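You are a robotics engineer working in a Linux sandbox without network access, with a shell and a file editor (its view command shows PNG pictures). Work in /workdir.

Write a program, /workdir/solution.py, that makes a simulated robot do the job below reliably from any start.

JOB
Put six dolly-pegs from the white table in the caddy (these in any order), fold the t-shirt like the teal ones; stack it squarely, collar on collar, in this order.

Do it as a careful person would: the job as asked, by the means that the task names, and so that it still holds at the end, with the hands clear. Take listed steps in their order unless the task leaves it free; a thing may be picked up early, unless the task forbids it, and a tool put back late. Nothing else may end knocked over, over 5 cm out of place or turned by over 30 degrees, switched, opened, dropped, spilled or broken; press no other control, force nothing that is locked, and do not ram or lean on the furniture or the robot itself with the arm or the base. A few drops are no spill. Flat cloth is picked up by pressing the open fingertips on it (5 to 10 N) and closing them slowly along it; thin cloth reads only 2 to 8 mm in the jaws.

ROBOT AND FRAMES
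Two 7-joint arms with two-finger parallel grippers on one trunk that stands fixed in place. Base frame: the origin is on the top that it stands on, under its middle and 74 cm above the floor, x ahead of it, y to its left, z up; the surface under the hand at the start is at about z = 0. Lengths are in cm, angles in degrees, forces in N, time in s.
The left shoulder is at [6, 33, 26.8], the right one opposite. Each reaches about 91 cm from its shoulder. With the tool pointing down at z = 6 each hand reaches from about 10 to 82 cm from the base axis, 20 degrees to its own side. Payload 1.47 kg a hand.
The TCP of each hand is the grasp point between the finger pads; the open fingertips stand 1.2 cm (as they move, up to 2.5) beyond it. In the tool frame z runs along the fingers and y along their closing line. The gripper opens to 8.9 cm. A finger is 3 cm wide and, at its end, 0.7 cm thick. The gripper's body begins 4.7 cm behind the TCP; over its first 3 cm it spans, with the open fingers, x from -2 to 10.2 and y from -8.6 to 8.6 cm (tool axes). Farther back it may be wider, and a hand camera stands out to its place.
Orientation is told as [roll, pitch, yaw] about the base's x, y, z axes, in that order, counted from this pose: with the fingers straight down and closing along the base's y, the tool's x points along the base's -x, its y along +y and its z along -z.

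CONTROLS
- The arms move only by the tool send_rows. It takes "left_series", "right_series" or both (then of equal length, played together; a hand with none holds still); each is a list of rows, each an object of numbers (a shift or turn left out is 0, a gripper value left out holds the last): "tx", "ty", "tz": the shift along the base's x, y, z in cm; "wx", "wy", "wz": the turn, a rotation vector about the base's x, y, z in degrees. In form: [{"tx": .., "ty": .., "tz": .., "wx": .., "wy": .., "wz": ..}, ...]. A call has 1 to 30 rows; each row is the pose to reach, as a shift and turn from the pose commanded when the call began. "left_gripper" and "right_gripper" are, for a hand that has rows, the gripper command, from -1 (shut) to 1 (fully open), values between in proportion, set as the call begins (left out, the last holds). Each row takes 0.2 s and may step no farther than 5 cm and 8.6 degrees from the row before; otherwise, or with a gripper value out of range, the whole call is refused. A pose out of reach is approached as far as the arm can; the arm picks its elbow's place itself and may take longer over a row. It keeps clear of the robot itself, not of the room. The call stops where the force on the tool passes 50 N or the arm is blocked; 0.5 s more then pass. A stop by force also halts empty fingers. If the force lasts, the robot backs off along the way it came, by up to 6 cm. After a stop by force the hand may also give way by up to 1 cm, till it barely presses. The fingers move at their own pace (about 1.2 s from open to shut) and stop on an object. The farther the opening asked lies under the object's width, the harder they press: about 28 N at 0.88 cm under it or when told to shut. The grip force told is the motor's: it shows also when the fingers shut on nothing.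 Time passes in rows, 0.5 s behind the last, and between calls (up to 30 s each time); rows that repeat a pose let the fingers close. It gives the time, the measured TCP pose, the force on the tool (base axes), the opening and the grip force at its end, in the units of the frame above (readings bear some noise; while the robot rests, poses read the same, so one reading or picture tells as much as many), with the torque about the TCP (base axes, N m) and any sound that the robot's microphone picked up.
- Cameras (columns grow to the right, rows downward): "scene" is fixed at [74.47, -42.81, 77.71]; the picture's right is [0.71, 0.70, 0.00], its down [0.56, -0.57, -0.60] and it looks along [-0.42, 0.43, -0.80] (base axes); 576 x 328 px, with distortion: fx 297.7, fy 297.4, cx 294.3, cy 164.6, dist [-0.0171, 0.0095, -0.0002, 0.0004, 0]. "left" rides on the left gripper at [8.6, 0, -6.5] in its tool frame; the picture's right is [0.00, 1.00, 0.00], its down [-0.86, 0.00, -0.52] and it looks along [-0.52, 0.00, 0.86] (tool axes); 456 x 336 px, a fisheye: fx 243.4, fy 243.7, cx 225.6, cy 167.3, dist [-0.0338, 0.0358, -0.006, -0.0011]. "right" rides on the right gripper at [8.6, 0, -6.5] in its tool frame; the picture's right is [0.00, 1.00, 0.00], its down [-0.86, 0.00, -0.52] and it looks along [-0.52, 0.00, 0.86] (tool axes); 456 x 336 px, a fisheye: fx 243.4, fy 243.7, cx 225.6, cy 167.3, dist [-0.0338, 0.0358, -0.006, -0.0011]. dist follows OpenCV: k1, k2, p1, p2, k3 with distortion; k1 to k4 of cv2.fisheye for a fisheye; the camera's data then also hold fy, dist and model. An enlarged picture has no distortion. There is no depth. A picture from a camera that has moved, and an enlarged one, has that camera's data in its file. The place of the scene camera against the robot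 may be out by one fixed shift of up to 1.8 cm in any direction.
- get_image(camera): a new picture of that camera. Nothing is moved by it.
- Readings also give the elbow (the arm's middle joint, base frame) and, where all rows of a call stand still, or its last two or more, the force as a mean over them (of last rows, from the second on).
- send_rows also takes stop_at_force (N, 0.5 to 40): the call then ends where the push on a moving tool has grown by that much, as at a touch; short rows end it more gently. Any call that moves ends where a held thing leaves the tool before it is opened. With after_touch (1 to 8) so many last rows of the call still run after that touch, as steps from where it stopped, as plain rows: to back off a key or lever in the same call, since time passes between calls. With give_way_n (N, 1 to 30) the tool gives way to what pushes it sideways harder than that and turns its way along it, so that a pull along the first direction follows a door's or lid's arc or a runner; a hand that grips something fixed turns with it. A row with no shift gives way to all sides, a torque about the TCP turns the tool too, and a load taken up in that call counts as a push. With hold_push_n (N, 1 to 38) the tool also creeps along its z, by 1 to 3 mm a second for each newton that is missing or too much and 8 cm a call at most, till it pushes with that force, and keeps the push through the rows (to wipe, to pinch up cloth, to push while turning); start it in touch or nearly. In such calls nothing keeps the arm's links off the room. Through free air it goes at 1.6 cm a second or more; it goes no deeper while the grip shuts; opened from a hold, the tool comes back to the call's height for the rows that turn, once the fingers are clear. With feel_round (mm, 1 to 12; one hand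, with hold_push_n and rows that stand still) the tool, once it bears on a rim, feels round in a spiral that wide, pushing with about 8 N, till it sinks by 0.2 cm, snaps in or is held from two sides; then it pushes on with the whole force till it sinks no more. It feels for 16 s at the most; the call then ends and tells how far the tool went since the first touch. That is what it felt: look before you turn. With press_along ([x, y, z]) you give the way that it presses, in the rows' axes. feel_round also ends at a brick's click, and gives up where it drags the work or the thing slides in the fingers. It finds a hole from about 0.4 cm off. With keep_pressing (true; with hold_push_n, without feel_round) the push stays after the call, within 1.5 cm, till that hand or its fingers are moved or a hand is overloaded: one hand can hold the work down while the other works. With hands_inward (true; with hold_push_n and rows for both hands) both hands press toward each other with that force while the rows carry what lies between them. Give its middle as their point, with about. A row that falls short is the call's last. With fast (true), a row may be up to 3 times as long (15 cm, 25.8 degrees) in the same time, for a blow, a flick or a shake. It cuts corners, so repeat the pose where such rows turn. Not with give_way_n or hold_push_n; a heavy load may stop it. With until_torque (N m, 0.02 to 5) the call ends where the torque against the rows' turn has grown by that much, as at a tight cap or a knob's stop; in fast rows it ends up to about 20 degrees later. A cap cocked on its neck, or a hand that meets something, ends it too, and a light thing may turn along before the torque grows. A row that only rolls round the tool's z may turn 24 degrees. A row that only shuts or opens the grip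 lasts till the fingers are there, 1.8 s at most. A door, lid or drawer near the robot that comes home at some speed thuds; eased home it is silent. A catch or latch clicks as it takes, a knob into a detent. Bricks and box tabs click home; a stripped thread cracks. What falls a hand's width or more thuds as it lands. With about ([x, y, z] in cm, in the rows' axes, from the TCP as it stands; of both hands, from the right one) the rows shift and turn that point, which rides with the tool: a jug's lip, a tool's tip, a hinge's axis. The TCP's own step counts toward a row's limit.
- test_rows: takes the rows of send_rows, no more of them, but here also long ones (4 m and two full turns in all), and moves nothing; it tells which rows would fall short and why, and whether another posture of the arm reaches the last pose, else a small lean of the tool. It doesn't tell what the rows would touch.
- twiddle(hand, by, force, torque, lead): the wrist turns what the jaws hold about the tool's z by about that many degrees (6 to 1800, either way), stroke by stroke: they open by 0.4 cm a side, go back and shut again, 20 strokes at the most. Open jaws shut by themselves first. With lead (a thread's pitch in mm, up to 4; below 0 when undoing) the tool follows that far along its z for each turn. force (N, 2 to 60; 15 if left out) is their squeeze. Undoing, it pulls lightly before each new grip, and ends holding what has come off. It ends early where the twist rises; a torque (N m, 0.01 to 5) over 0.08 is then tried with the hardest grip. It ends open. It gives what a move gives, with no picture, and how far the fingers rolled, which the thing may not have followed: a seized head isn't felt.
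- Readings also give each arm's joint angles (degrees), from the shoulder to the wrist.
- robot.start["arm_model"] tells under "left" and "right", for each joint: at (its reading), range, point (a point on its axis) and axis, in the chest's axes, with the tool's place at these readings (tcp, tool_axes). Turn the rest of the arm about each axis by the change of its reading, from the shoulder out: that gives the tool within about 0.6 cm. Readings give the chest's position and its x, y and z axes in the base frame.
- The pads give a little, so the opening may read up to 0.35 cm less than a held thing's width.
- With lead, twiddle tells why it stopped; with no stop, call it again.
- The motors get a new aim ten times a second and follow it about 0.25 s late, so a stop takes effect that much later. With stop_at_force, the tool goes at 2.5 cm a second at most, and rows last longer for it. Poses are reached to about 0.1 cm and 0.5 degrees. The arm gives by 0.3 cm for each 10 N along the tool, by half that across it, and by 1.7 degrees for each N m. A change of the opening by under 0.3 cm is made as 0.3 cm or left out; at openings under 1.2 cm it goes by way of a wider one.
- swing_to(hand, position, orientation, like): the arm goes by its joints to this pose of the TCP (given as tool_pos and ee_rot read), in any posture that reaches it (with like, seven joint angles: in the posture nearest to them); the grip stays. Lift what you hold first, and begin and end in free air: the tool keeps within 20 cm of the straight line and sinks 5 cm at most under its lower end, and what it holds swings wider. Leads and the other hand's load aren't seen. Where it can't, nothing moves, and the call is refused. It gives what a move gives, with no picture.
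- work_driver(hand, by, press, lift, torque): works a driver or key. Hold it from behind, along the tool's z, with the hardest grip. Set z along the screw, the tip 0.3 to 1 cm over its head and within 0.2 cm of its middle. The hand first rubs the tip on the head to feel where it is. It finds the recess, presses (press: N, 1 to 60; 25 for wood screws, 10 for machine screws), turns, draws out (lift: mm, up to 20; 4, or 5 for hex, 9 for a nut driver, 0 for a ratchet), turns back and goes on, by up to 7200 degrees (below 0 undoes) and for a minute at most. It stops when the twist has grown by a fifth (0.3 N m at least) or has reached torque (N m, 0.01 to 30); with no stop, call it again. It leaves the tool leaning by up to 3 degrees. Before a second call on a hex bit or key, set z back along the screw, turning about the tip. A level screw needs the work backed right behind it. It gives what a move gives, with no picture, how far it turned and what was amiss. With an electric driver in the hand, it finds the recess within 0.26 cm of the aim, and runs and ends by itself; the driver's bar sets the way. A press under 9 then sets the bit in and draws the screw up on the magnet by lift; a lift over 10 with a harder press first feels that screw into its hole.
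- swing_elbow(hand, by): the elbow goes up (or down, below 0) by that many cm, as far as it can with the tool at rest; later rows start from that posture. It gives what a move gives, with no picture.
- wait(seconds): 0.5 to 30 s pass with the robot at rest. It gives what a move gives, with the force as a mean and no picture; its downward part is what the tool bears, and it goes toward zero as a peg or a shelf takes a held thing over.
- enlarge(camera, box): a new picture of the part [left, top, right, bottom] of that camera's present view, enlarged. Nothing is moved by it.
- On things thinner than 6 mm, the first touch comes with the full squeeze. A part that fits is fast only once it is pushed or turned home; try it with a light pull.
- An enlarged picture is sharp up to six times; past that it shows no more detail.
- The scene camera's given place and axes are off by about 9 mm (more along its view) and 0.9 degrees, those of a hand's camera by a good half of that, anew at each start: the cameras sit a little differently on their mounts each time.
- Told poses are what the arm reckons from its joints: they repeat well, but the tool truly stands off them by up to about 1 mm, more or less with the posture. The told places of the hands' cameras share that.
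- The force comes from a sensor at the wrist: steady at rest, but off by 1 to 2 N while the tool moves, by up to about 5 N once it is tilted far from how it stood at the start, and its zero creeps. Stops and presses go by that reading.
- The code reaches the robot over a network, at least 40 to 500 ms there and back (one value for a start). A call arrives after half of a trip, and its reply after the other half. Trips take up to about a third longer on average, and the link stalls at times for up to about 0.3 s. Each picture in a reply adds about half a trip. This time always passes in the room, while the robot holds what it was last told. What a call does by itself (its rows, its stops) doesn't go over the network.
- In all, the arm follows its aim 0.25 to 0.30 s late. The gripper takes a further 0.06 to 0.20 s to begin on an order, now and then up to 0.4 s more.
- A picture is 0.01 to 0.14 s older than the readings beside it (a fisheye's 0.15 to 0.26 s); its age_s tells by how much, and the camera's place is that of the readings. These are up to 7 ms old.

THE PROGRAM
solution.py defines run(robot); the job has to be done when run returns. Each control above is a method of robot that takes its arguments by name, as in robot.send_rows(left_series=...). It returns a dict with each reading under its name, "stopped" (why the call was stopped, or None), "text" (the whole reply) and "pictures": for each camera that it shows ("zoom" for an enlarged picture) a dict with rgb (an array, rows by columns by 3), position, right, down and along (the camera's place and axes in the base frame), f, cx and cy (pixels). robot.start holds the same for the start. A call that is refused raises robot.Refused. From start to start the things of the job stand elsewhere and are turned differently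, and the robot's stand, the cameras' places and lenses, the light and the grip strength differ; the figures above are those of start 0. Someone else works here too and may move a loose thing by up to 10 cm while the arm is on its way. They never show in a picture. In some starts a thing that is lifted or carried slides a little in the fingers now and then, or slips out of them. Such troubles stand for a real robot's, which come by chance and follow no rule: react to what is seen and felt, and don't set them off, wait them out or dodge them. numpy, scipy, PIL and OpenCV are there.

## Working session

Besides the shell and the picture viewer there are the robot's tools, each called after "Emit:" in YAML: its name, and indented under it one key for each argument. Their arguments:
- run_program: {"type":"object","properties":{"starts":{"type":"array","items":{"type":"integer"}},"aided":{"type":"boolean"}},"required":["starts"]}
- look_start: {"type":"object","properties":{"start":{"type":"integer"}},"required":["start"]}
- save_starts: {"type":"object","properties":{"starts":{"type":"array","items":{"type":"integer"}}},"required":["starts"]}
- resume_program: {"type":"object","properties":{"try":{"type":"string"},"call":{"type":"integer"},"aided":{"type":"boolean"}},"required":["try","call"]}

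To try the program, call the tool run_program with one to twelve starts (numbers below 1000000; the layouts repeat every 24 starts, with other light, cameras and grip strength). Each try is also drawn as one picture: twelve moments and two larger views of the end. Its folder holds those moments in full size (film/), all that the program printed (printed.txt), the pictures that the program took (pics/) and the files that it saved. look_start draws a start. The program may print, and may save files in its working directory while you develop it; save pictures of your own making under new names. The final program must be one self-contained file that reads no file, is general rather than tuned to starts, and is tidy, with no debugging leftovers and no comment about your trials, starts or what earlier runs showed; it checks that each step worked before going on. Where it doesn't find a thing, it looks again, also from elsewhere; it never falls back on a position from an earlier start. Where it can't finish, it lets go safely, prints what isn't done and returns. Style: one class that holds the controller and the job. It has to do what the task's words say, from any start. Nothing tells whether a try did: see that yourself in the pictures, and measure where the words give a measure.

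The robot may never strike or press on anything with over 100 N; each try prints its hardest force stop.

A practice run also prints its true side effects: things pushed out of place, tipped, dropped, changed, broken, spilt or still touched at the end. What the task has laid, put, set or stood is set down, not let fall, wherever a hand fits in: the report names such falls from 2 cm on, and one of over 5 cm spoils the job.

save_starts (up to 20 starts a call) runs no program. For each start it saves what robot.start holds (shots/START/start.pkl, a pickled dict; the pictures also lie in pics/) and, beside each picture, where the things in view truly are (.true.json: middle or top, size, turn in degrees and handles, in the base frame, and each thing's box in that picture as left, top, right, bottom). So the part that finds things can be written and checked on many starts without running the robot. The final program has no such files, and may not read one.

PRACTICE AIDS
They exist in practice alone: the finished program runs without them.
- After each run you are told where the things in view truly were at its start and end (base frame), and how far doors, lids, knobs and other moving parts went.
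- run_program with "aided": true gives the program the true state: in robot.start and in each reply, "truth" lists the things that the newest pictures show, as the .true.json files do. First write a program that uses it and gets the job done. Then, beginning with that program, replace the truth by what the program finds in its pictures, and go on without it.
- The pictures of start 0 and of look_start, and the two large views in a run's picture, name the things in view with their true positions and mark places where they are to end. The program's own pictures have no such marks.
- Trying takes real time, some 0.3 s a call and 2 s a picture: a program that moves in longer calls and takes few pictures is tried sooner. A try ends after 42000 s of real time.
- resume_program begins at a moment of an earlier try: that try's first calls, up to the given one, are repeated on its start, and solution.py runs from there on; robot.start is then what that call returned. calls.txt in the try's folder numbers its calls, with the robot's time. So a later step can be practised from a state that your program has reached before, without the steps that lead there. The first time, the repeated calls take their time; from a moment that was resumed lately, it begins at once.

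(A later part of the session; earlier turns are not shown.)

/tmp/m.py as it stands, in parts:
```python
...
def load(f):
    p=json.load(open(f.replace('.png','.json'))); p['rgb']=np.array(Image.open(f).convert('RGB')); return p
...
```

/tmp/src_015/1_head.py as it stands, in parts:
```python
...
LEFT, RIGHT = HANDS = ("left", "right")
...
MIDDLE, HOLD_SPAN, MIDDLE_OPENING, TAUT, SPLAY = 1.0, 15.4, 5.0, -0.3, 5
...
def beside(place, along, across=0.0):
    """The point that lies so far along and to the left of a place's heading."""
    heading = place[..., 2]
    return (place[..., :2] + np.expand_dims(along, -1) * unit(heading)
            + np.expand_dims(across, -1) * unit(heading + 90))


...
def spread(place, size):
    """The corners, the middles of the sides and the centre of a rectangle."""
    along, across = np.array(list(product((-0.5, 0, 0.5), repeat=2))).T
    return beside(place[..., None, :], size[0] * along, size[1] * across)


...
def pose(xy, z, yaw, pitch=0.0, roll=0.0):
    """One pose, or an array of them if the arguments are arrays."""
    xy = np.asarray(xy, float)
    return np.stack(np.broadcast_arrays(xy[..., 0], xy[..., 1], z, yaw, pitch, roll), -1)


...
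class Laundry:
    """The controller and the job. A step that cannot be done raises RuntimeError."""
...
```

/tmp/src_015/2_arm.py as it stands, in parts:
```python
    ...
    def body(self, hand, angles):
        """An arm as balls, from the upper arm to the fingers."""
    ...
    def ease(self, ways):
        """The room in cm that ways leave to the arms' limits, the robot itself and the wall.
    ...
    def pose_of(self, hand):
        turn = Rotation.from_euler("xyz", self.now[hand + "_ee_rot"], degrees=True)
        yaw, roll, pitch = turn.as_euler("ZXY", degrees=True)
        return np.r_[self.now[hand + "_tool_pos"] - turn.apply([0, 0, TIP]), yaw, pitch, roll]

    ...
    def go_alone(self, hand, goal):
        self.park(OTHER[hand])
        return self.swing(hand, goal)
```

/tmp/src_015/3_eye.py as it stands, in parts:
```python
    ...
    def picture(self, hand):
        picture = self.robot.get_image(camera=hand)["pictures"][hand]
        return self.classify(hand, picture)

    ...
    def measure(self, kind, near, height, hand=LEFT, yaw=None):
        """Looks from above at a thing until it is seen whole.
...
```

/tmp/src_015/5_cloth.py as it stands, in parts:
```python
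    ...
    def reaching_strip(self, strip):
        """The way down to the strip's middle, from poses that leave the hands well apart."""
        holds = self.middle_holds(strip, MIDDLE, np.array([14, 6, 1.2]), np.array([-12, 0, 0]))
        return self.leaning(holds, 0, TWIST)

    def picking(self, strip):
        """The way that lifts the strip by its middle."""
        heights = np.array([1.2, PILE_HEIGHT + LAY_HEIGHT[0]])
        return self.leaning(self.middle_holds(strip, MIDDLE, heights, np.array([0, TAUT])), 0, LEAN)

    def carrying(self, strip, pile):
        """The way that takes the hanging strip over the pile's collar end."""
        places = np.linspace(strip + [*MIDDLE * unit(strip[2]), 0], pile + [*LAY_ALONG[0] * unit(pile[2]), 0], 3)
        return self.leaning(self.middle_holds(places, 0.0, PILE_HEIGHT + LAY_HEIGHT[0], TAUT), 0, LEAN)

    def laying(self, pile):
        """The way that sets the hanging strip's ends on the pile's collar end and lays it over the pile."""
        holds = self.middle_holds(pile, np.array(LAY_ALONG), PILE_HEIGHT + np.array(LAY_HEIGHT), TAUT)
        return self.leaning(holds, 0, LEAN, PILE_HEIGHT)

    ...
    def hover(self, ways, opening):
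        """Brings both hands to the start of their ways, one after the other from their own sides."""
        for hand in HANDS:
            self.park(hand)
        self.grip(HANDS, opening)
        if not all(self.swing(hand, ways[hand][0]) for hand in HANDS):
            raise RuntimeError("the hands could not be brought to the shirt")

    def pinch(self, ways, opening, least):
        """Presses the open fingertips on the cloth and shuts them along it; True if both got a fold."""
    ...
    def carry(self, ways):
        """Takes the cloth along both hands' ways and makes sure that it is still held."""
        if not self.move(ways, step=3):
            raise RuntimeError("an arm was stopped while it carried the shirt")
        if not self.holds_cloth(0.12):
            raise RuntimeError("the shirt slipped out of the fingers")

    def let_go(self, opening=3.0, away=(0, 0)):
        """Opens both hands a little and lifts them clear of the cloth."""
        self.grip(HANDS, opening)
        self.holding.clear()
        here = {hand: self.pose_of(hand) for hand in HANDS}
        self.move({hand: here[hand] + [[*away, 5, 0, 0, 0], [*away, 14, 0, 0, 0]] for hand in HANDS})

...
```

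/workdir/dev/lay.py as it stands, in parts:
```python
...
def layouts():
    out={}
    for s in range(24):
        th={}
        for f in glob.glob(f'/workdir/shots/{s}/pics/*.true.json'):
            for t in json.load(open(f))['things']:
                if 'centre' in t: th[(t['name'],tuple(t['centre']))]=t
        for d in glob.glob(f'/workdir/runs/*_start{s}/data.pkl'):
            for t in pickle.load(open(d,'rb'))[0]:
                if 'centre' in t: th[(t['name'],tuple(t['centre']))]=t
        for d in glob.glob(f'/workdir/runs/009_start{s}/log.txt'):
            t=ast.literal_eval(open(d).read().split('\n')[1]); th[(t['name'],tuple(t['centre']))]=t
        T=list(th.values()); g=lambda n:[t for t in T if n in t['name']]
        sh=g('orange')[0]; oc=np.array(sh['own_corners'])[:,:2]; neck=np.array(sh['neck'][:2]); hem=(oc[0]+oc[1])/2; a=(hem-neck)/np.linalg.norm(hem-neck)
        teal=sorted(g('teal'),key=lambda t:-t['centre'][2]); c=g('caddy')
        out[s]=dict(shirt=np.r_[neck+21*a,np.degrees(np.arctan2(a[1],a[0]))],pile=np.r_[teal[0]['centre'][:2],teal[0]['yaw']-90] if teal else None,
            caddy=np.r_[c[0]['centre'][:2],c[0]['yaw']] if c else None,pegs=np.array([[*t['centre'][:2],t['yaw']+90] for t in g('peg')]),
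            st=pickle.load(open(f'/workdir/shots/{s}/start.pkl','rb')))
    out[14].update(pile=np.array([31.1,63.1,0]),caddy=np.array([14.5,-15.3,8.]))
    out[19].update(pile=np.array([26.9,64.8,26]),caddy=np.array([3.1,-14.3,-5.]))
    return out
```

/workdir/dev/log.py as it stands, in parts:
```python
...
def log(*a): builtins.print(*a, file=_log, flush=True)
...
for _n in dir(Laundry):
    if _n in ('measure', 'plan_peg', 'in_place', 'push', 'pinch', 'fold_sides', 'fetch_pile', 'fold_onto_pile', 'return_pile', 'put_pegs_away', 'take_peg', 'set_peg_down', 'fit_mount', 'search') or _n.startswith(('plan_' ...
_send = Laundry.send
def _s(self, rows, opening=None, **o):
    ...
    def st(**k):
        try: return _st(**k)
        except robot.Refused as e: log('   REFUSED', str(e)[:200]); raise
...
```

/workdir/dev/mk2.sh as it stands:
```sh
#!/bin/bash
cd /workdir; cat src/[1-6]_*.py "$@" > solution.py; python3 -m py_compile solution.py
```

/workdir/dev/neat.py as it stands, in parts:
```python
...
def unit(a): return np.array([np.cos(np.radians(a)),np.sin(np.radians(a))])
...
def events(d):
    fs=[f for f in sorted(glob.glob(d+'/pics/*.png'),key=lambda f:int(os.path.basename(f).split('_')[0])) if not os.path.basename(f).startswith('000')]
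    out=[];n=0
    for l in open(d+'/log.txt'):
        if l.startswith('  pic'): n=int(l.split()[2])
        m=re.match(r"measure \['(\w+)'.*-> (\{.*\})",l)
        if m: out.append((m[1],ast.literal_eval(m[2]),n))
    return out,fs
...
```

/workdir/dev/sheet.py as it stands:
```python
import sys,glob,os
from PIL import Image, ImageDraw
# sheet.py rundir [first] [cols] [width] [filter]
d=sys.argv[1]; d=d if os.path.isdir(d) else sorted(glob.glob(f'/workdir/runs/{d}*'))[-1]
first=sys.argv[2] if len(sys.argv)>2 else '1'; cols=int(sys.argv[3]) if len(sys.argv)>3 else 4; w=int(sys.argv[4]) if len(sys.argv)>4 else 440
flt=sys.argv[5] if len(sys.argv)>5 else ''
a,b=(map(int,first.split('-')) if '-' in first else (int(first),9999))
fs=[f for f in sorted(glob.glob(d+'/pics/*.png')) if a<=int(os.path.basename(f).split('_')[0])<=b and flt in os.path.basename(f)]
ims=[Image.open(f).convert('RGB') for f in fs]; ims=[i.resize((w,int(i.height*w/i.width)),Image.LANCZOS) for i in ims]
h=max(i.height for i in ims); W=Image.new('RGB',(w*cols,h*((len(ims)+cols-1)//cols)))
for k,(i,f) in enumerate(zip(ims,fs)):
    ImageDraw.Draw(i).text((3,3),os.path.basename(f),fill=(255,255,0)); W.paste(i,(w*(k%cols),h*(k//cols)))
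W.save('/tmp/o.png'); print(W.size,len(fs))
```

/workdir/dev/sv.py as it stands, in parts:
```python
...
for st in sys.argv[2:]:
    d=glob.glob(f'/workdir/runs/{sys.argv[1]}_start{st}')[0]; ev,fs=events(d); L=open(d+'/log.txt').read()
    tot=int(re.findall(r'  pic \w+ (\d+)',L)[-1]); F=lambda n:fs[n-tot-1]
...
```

View /tmp/o.png

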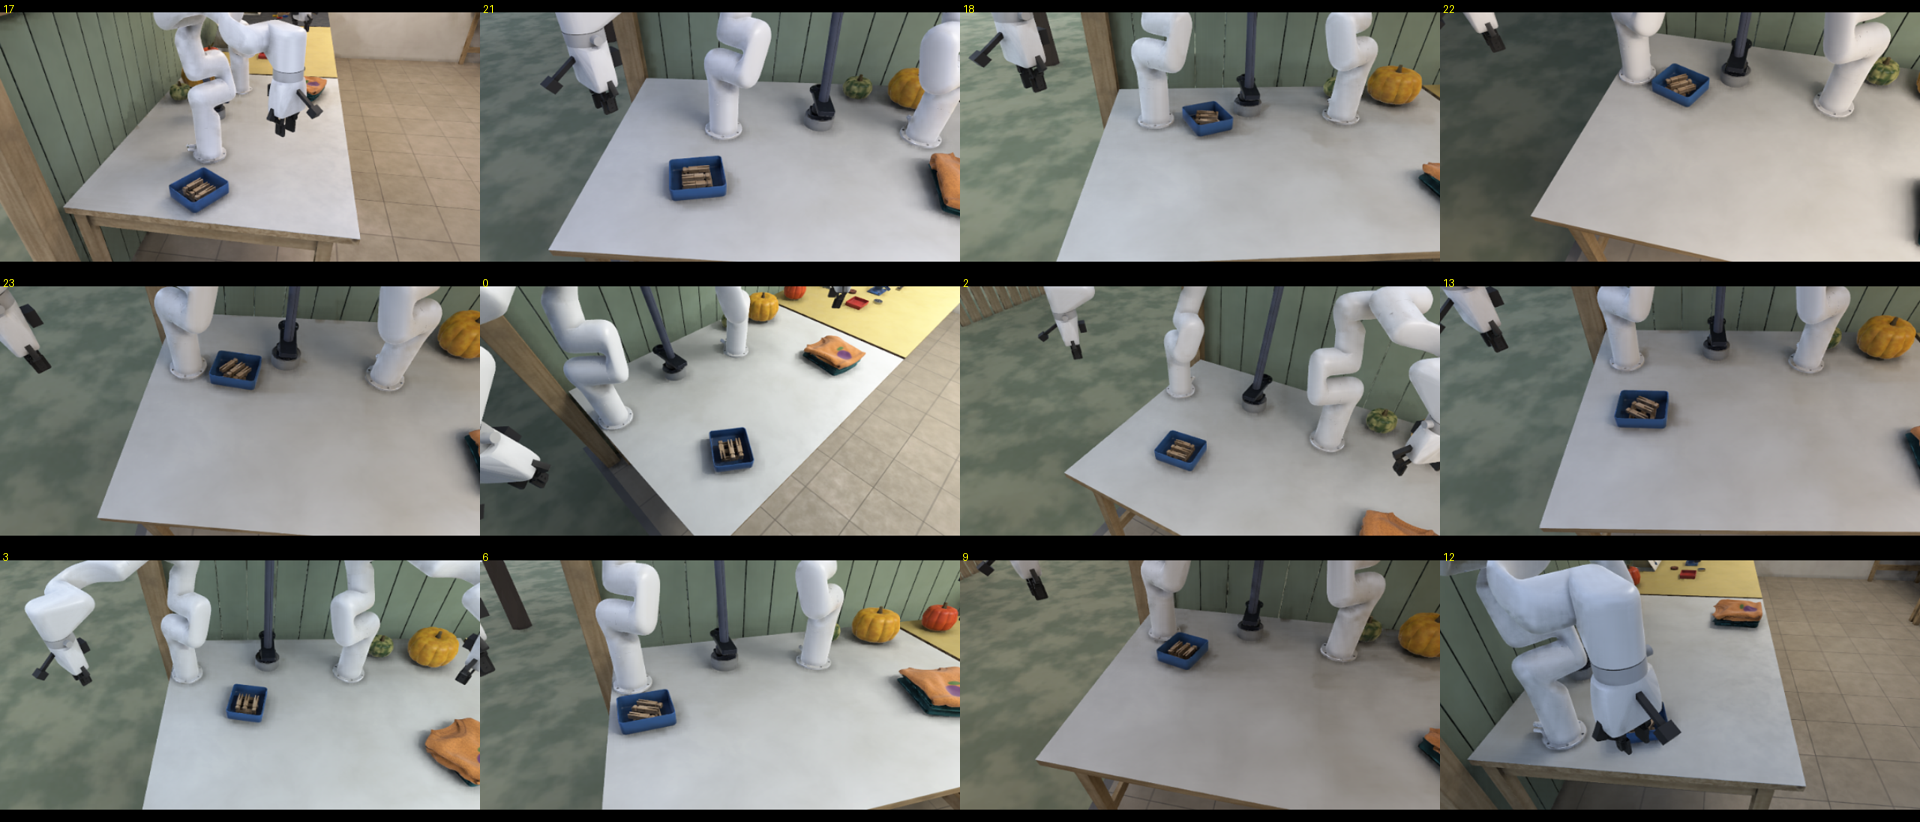

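```bash
cd /workdir; cat > dev/mkx.py <<'E'
# mkx.py run_start body.py : builds a resume program with the state before op 2
import sys,re,ast,pickle,glob,subprocess
d='/workdir/runs/'+sys.argv[1]; L=open(d+'/log.txt').read(); s=int(sys.argv[1].split('start')[1])%24
L=L[:L.index('\nfetch_pile')]; st=pickle.load(open(f'/workdir/shots/{s}/start.pkl','rb'))
mounts=[ast.literal_eval(m) for m in re.findall(r'fit_mount  -> (\[.*?\])',L)]
seen={k:ast.literal_eval(v) for k,v in re.findall(r"measure \['(\w+)'.*-> (\{.*\})",L)}
open('/tmp/state.py','w').write(f'''
def resumed(robot):
    class R:
        def __getattr__(s, k): return getattr(robot, k)
    r = R(); r.start = dict(robot.start, arm_model={st['arm_model']!r}, **{{"chest position": {list(st['chest position'])!r}}})
    J = Laundry(r); J.mount = dict(zip(HANDS, np.array({mounts!r})))
    J.seen = {{k: SimpleNamespace(**{{a: np.array(b) for a, b in v.items()}}) for k, v in {seen!r}.items()}}
    for k, v in J.seen.items():
        if hasattr(v, 'place'): v.outline = spread(v.place, v.size + 1)
    log("measure ['pile'] ->", {seen['pile']!r})
    return J
def zoom(J, centre, half, tag=''):
    p = getattr(J, 'scene', None) or J.robot.get_image(camera='scene')['pictures']['scene']; J.scene = p
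    d = np.array(centre) - p['position']; z = d @ p['along']; u, v = p['f'] * (d @ p['right']) / z + p['cx'], p['f'] * (d @ p['down']) / z + p['cy']; h = p['f'] * half / z
    u, v = np.clip(u, h, 575 - h), np.clip(v, h, 327 - h)
    J.robot.enlarge(camera='scene', box=[int(u - h), int(v - h), int(u + h), int(v + h)])
''')
subprocess.run(['bash','/workdir/dev/mk2.sh','dev/log.py','/tmp/state.py',*sys.argv[2:]])
E
cat > dev/side.py <<'E'
def sideviews(self):
    P = self.seen['pile'].place
    for hand, face in ((LEFT, 90), (RIGHT, 90), (LEFT, -90), (LEFT, 0)):
        for pitch, back, z in ((-30, 17, 9), (-15, 15, 10)):
            g = pose(beside(P + [0, 0, face], -back - 2 * (face == 0)), z, P[2] + face, pitch)
            if getattr(self, 'did', None) != face and self.ease({hand: g[None]}) > 0 and self.go_alone(hand, g): self.picture(hand); log('sideview', self.npic); self.did = face
_fop = Laundry.fold_onto_pile
def _fop2(self): _fop(self); sideviews(self)
Laundry.fold_onto_pile = _fop2
E
cat > dev/x1.py <<'E'
def run(robot):
    J = resumed(robot); strip, pile = J.seen['strip'].place, J.seen['pile'].place
    ways = J.reaching_strip(strip); J.hover(ways, MIDDLE_OPENING); J.pinch(ways, MIDDLE_OPENING, .45)
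    def parts(ways, cuts):
        for a, b in zip([0] + cuts, cuts):
            J.carry({h: ways[h][a:b] for h in HANDS}); c = (J.pose_of(LEFT)[:3] + J.pose_of(RIGHT)[:3]) / 2
            zoom(J, [c[0], c[1], 13], 19)
    parts(J.picking(strip), [2, 3, 4]); parts(J.carrying(strip, pile), [4, 7]); J.picture(RIGHT)
    parts(J.laying(pile), [4, 5, 6, 7]); J.let_go(away=unit(pile[2])); zoom(J, [*pile[:2], 5], 17)
    J.measure('stack', pile, 44); sideviews(J)
E
python3 dev/mkx.py 015_start3 dev/side.py dev/x1.py
```

```text
(no output)
```

Emit:
resume_program:
  try: "015_start3"
  call: 202

```text
start 3: the program ran to its end; ended at 510 s after 41 calls; force stops 0; side effects: tee pile was pushed out of place; picture: runs/016_start3/film.png
truly, at the start (base frame, cm): dolly-peg middle [8.3, -23.1, 0.8], turned -137.0 degrees; caddy top [24.9, -8.3, 0.4], turned 170.0 degrees; dolly-peg middle [53.5, -20.6, 0.8], turned -109.0 degrees; dolly-peg middle [45.9, -2.8, 0.8], turned 120.0 degrees; dolly-peg middle [43.3, -24.4, 0.8], turned -82.0 degrees; dolly-peg middle [33.2, -32.9, 0.8], turned 170.0 degrees; dolly-peg middle [55.8, -30.5, 0.8], turned -104.0 degrees; small orange t-shirt middle [45.4, 24.0, 0.2], its own corners (two of the hem, then the upper outer ends) [[68.5, 7.3, 0.2], [68.6, 40.6, 0.2], [33.9, 49.2, 0.3], [33.9, -1.2, 0.3]], the middle of its top edge [25.1, 24.0, 0.2], 100% lying open; caddy middle [24.9, -8.3, 2.5], turned 170.0 degrees
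truly, at the end (base frame, cm): dolly-peg middle [25.2, -8.1, 1.2], turned -10.0 degrees; caddy top [24.9, -8.3, 0.4], turned 170.0 degrees; dolly-peg middle [21.8, -7.7, 1.2], turned -11.0 degrees; dolly-peg middle [28.0, -8.8, 1.2], turned -11.0 degrees; dolly-peg middle [24.7, -8.7, 2.8], turned -100.0 degrees; dolly-peg middle [24.4, -11.3, 2.8], turned -101.0 degrees; dolly-peg middle [25.5, -5.3, 2.8], turned -100.0 degrees; small orange t-shirt middle [51.1, 34.5, 5.6], its own corners (two of the hem, then the upper outer ends) [[44.6, 29.7, 5.4], [42.6, 39.1, 5.1], [46.5, 34.9, 5.2], [45.1, 37.5, 5.8]], the middle of its top edge [39.5, 34.3, 4.3], 29% lying open; folded teal t-shirt middle [49.8, 35.0, 3.1], turned 92.0 degrees; folded teal t-shirt middle [48.8, 35.0, 1.0], turned 92.0 degrees
```

```bash
cd /workdir; ls runs | tail -1; tail -3 runs/016*/log.txt | cut -c1-200; python3 dev/sheet.py 016 1 5 360
```

```text
016_start3
  swing left [ 49.3  51.8   9.  -87.6 -30.    0. ] ok [-35.  22.  -1. 109.  27.  69.  42.] 
  pic left 4
sideview 4
(1800, 795) 15
```

View /tmp/o.png

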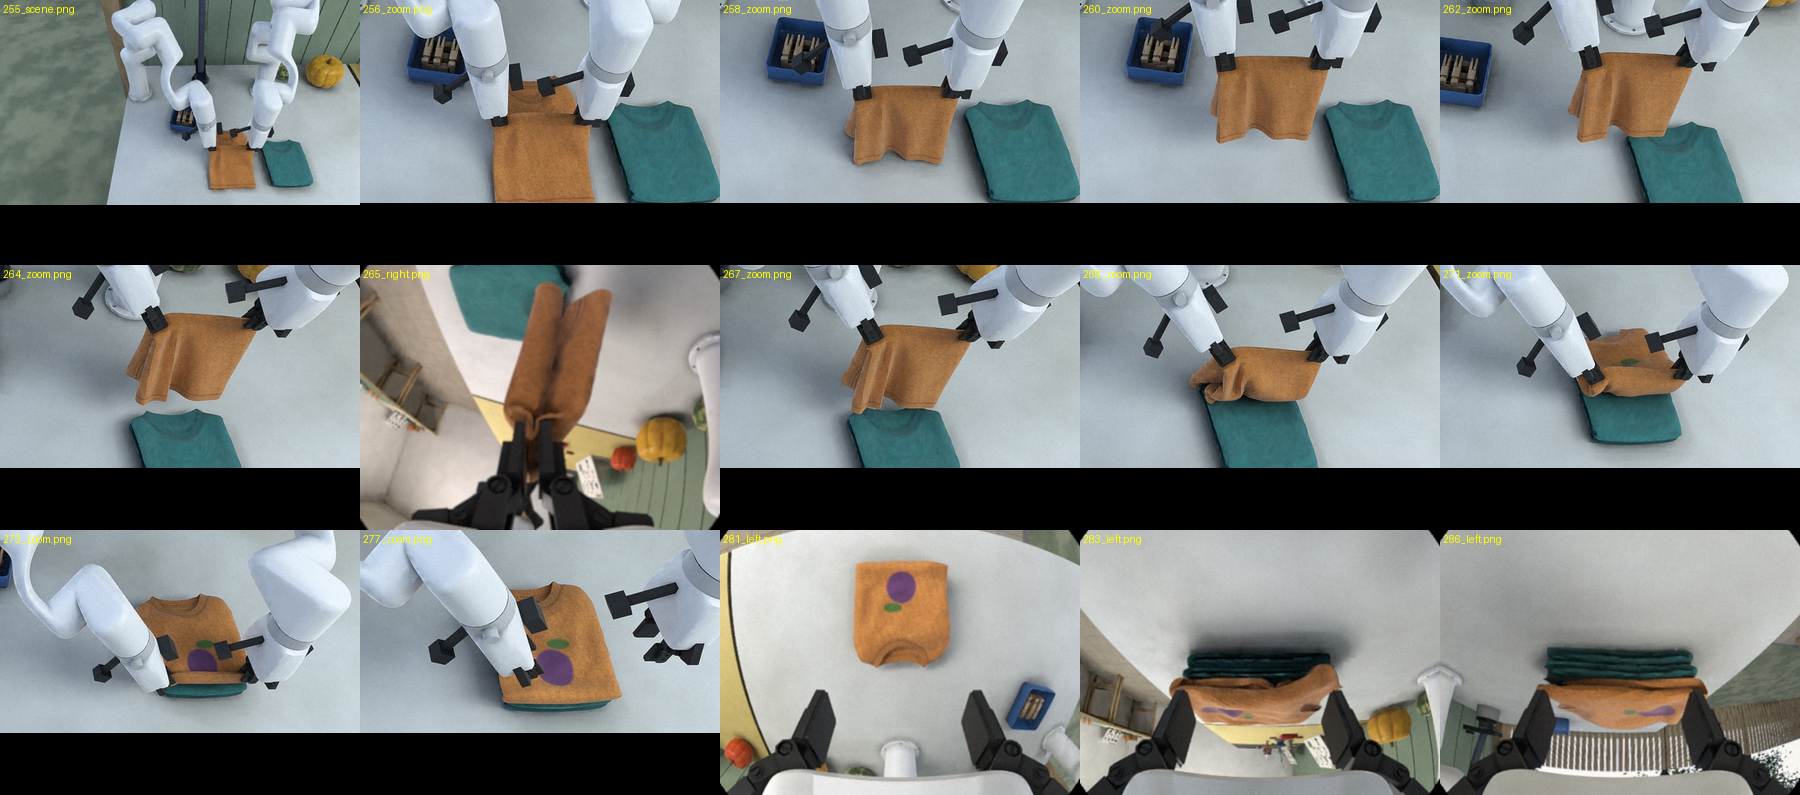

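```bash
cd /workdir; python3 - <<'E'
from PIL import Image
d='runs/016_start3/pics/'
W=Image.new('RGB',(1680,900))
for k,f in enumerate(['256_zoom','258_zoom','260_zoom','264_zoom','269_zoom','271_zoom']):
    im=Image.open(d+f+'.png').convert('RGB'); w,h=im.size; W.paste(im.crop((w*.18,h*.1,w*.82,h*.9)).resize((420,300),Image.LANCZOS),(420*(k%4),300*(k//4)))
for k,f in enumerate(['283_left','286_left']):
    W.paste(Image.open(d+f+'.png').convert('RGB').crop((100,125,356,225)).rotate(180).resize((768,300),Image.LANCZOS),(840*k,600))
W.save('/tmp/o.png')
E
grep "send" runs/016_start3/log.txt | sed -n 2,14p | cut -c1-220
```

```text
  send 10 None {} [1081 t=456] l [47.4 18.8  1.1 91.1  4.9  0.1] F[0.0, 0.3, -0.9] w4.96 g0.0 | r [47.8  3.4  1.2 91.1 -5.5  0.1] F[-0.1, 0.3, 0.3] w5.0 g0.0
  send 3 5.0 {'hold_push_n': 8, 'press_along': [0, 0, -1]} [1124 t=457] l [47.5 18.8  0.2 91.1  4.9  0. ] F[-0.6, 0.4, 2.2] w4.96 g0.8 | r [47.8  3.4  0.4 91.1 -5.5  0. ] F[0.4, 0.2, 3.2] w5.0 g0.3
  send 3 5.0 {'hold_push_n': 8, 'press_along': [0, 0, -1]} [1174 t=459] l [47.5 18.8  0.1 91.1  4.9  0. ] F[-1.9, 0.9, 7.6] w5.0 g1.5 | r [47.8  3.5  0.3 91.1 -5.5  0.1] F[-0.8, -0.6, 7.2] w5.03 g0.7
  send 2 0 {'hold_push_n': 8, 'press_along': [0, 0, -1]} [1289 t=462] l [47.7 18.7  0.4 91.2  5.1 -0.4] F[0.9, -0.2, 8.2] w0.7 g15.9 | r [48.   3.6  0.5 91.1 -5.6 -0.4] F[-0.5, 0.8, 8.6] w0.7 g18.1
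  send 4 None {} [1339 t=464] l [47.1 18.9  9.3 90.7  5.1  0. ] F[0.5, -0.9, -0.1] w0.7 g15.7 | r [ 47.4   3.2   9.3  90.9 -10.6  -5.2] F[0.1, 1.9, -0.6] w0.7 g18.2
  send 4 None {} [1433 t=467] l [47.5 18.9 18.4 91.2  5.2  0.3] F[0.3, -0.6, -0.5] w0.7 g15.8 | r [ 47.8   3.3  18.4  91.4 -10.9  -6.9] F[-0.1, 0.8, -0.4] w0.7 g17.5
  send 3 None {} [1510 t=469] l [47.5 18.9 27.  91.2  4.7  0. ] F[0.0, -0.8, -0.5] w0.7 g15.9 | r [ 47.7   3.3  27.   90.8 -10.8  -7.2] F[0.2, 0.5, -0.5] w0.7 g17.3
  send 7 None {} [1609 t=472] l [42.3 30.5 27.  91.7  5.1  9.3] F[0.0, -1.2, -0.5] w0.7 g14.7 | r [ 42.8  14.9  27.   91.6 -18.9 -11.2] F[0.1, 2.0, -0.7] w0.7 g17.8
  send 6 None {} [1682 t=475] l [37.2 42.1 27.  92.2  8.9 16. ] F[0.3, -2.6, -0.1] w0.7 g15.4 | r [ 37.8  26.4  27.   92.5 -31.  -15.3] F[0.0, 3.6, -1.0] w0.7 g17.6
  send 4 None {} [1774 t=478] l [38.3 42.2 24.  92.4  8.4 14.6] F[0.1, -2.6, -0.1] w0.7 g15.1 | r [ 38.9  26.5  24.   92.6 -31.4 -16.2] F[0.0, 3.5, -0.7] w0.7 g17.8
  send 4 None {} [1835 t=480] l [45.  42.5 18.  92.4  5.5  3.1] F[-0.3, -2.7, 0.2] w0.67 g15.4 | r [ 45.7  26.8  18.   92.3 -35.7 -22.1] F[0.2, 3.1, -0.8] w0.67 g17.4
  send 4 None {} [1903 t=483] l [51.9 42.7 12.1 92.3  5.   0.1] F[-0.1, -2.3, 0.0] w0.67 g15.9 | r [ 52.6  27.1  12.1  92.4 -34.2 -15.6] F[-0.2, 3.0, -0.3] w0.7 g17.6
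  send 4 None {} [1976 t=485] l [58.8 43.   6.  92.2  5.1 -0.2] F[-0.4, -1.9, 0.4] w0.67 g15.6 | r [ 59.4  27.4   6.1  92.3 -32.2  -1. ] F[0.1, 2.5, -0.2] w0.67 g17.8
```

View /tmp/o.png

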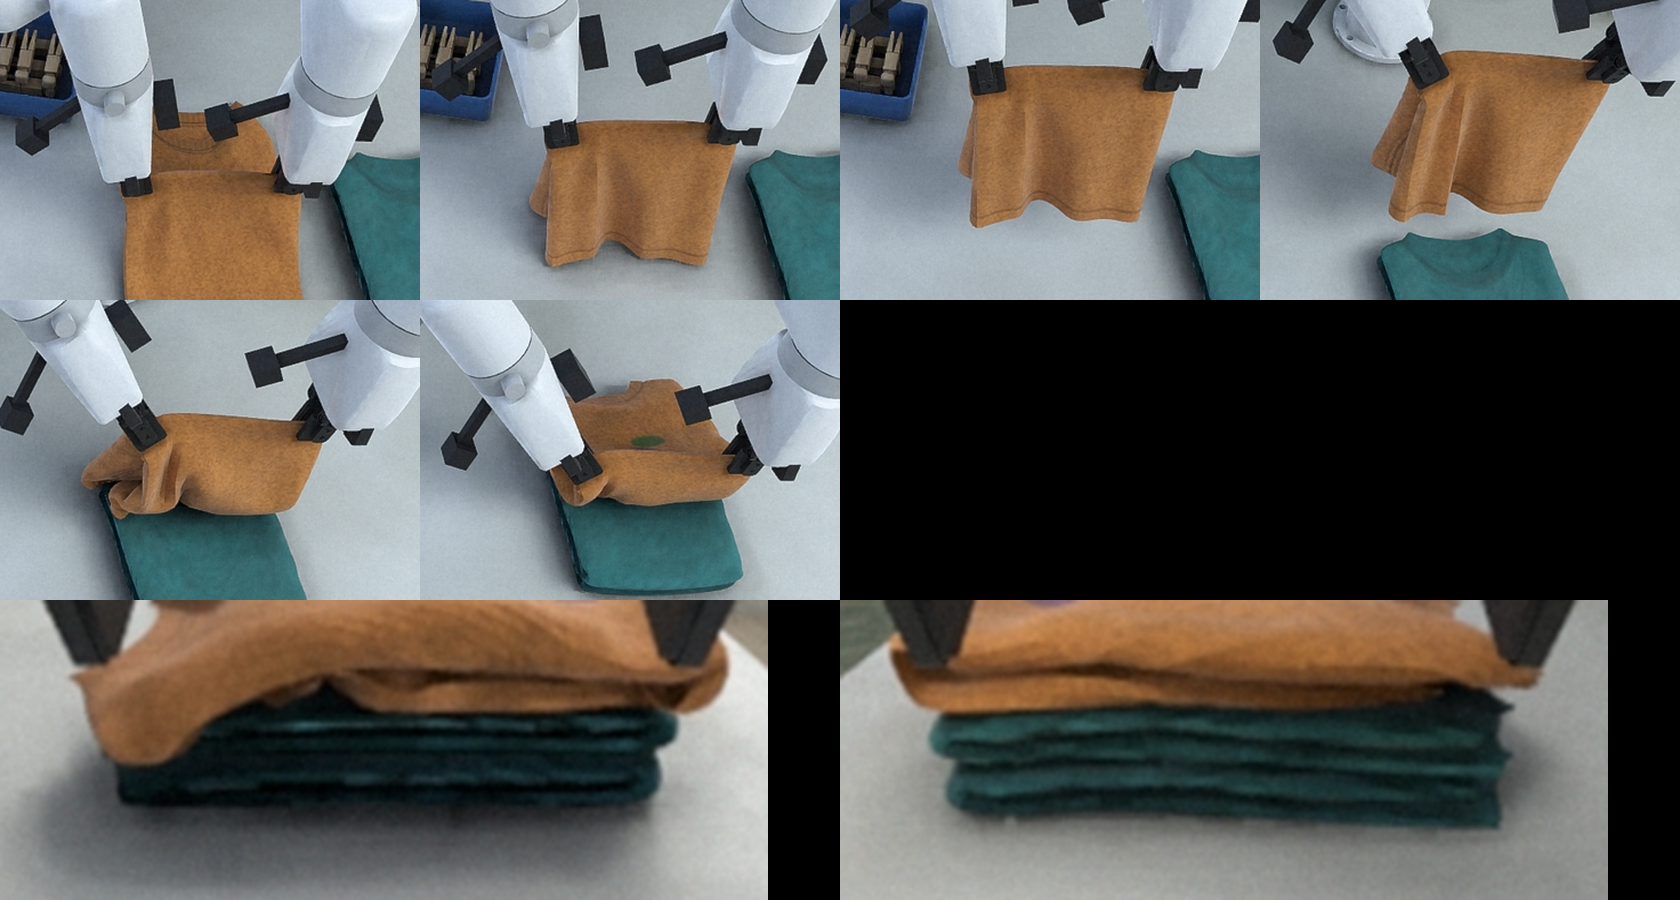

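```bash
cd /workdir; grep -n "variant\|VAR\|getcwd\|key" dev/e7.py dev/base2.py | head; sed -n '/def side_holds/,/def hover/p' src/5_cloth.py | head -5; grep -c . runs/015_start3/log.txt; grep "send" runs/015_start3/log.txt | awk -F'[' '{print $2}' | awk -F']' '{print $1}' | tail -45 | tr '\n' ';'
```

```text
dev/e7.py:21:    pile=max([t for t in T.values() if 'teal' in t['name']],key=lambda t:t['centre'][2]); pc=np.array(pile['centre'][:2])
dev/base2.py:51:    b.swing(L,[45,neck[1]+38,28],ori(180)); pile=max(truth(b,'teal'),key=lambda t:t['centre'][2]); print(pile)
    def side_holds(self, place, across, z, slack=0.0):
        """Both hands on one line along the shirt, the left at the hem and the right at the shoulder.

        across counts from the line that is pinched toward the shirt's other side.
        """
325
 369 t=266; 371 t=269; 373 t=271; 376 t=273; 390 t=280; 396 t=284; 399 t=285; 401 t=286; 404 t=288; 406 t=290; 477 t=345; 522 t=356;0, 0, -1;0, 0, -1;1079 t=368;1138 t=369;1372 t=374;1437 t=375;1470 t=377;1471 t=379;1494 t=401;1495 t=403;1508 t=409;1510 t=410;1532 t=429;1534 t=431;1538 t=433;1539 t=434;1547 t=442;1588 t=453;0, 0, -1;0, 0, -1;0, 0, -1;2070 t=465;2206 t=469;2244 t=470;2405 t=474;2463 t=476;2501 t=478;2503 t=480;2516 t=493;2532 t=504;2564 t=506;2702 t=512;2715 t=514;
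```

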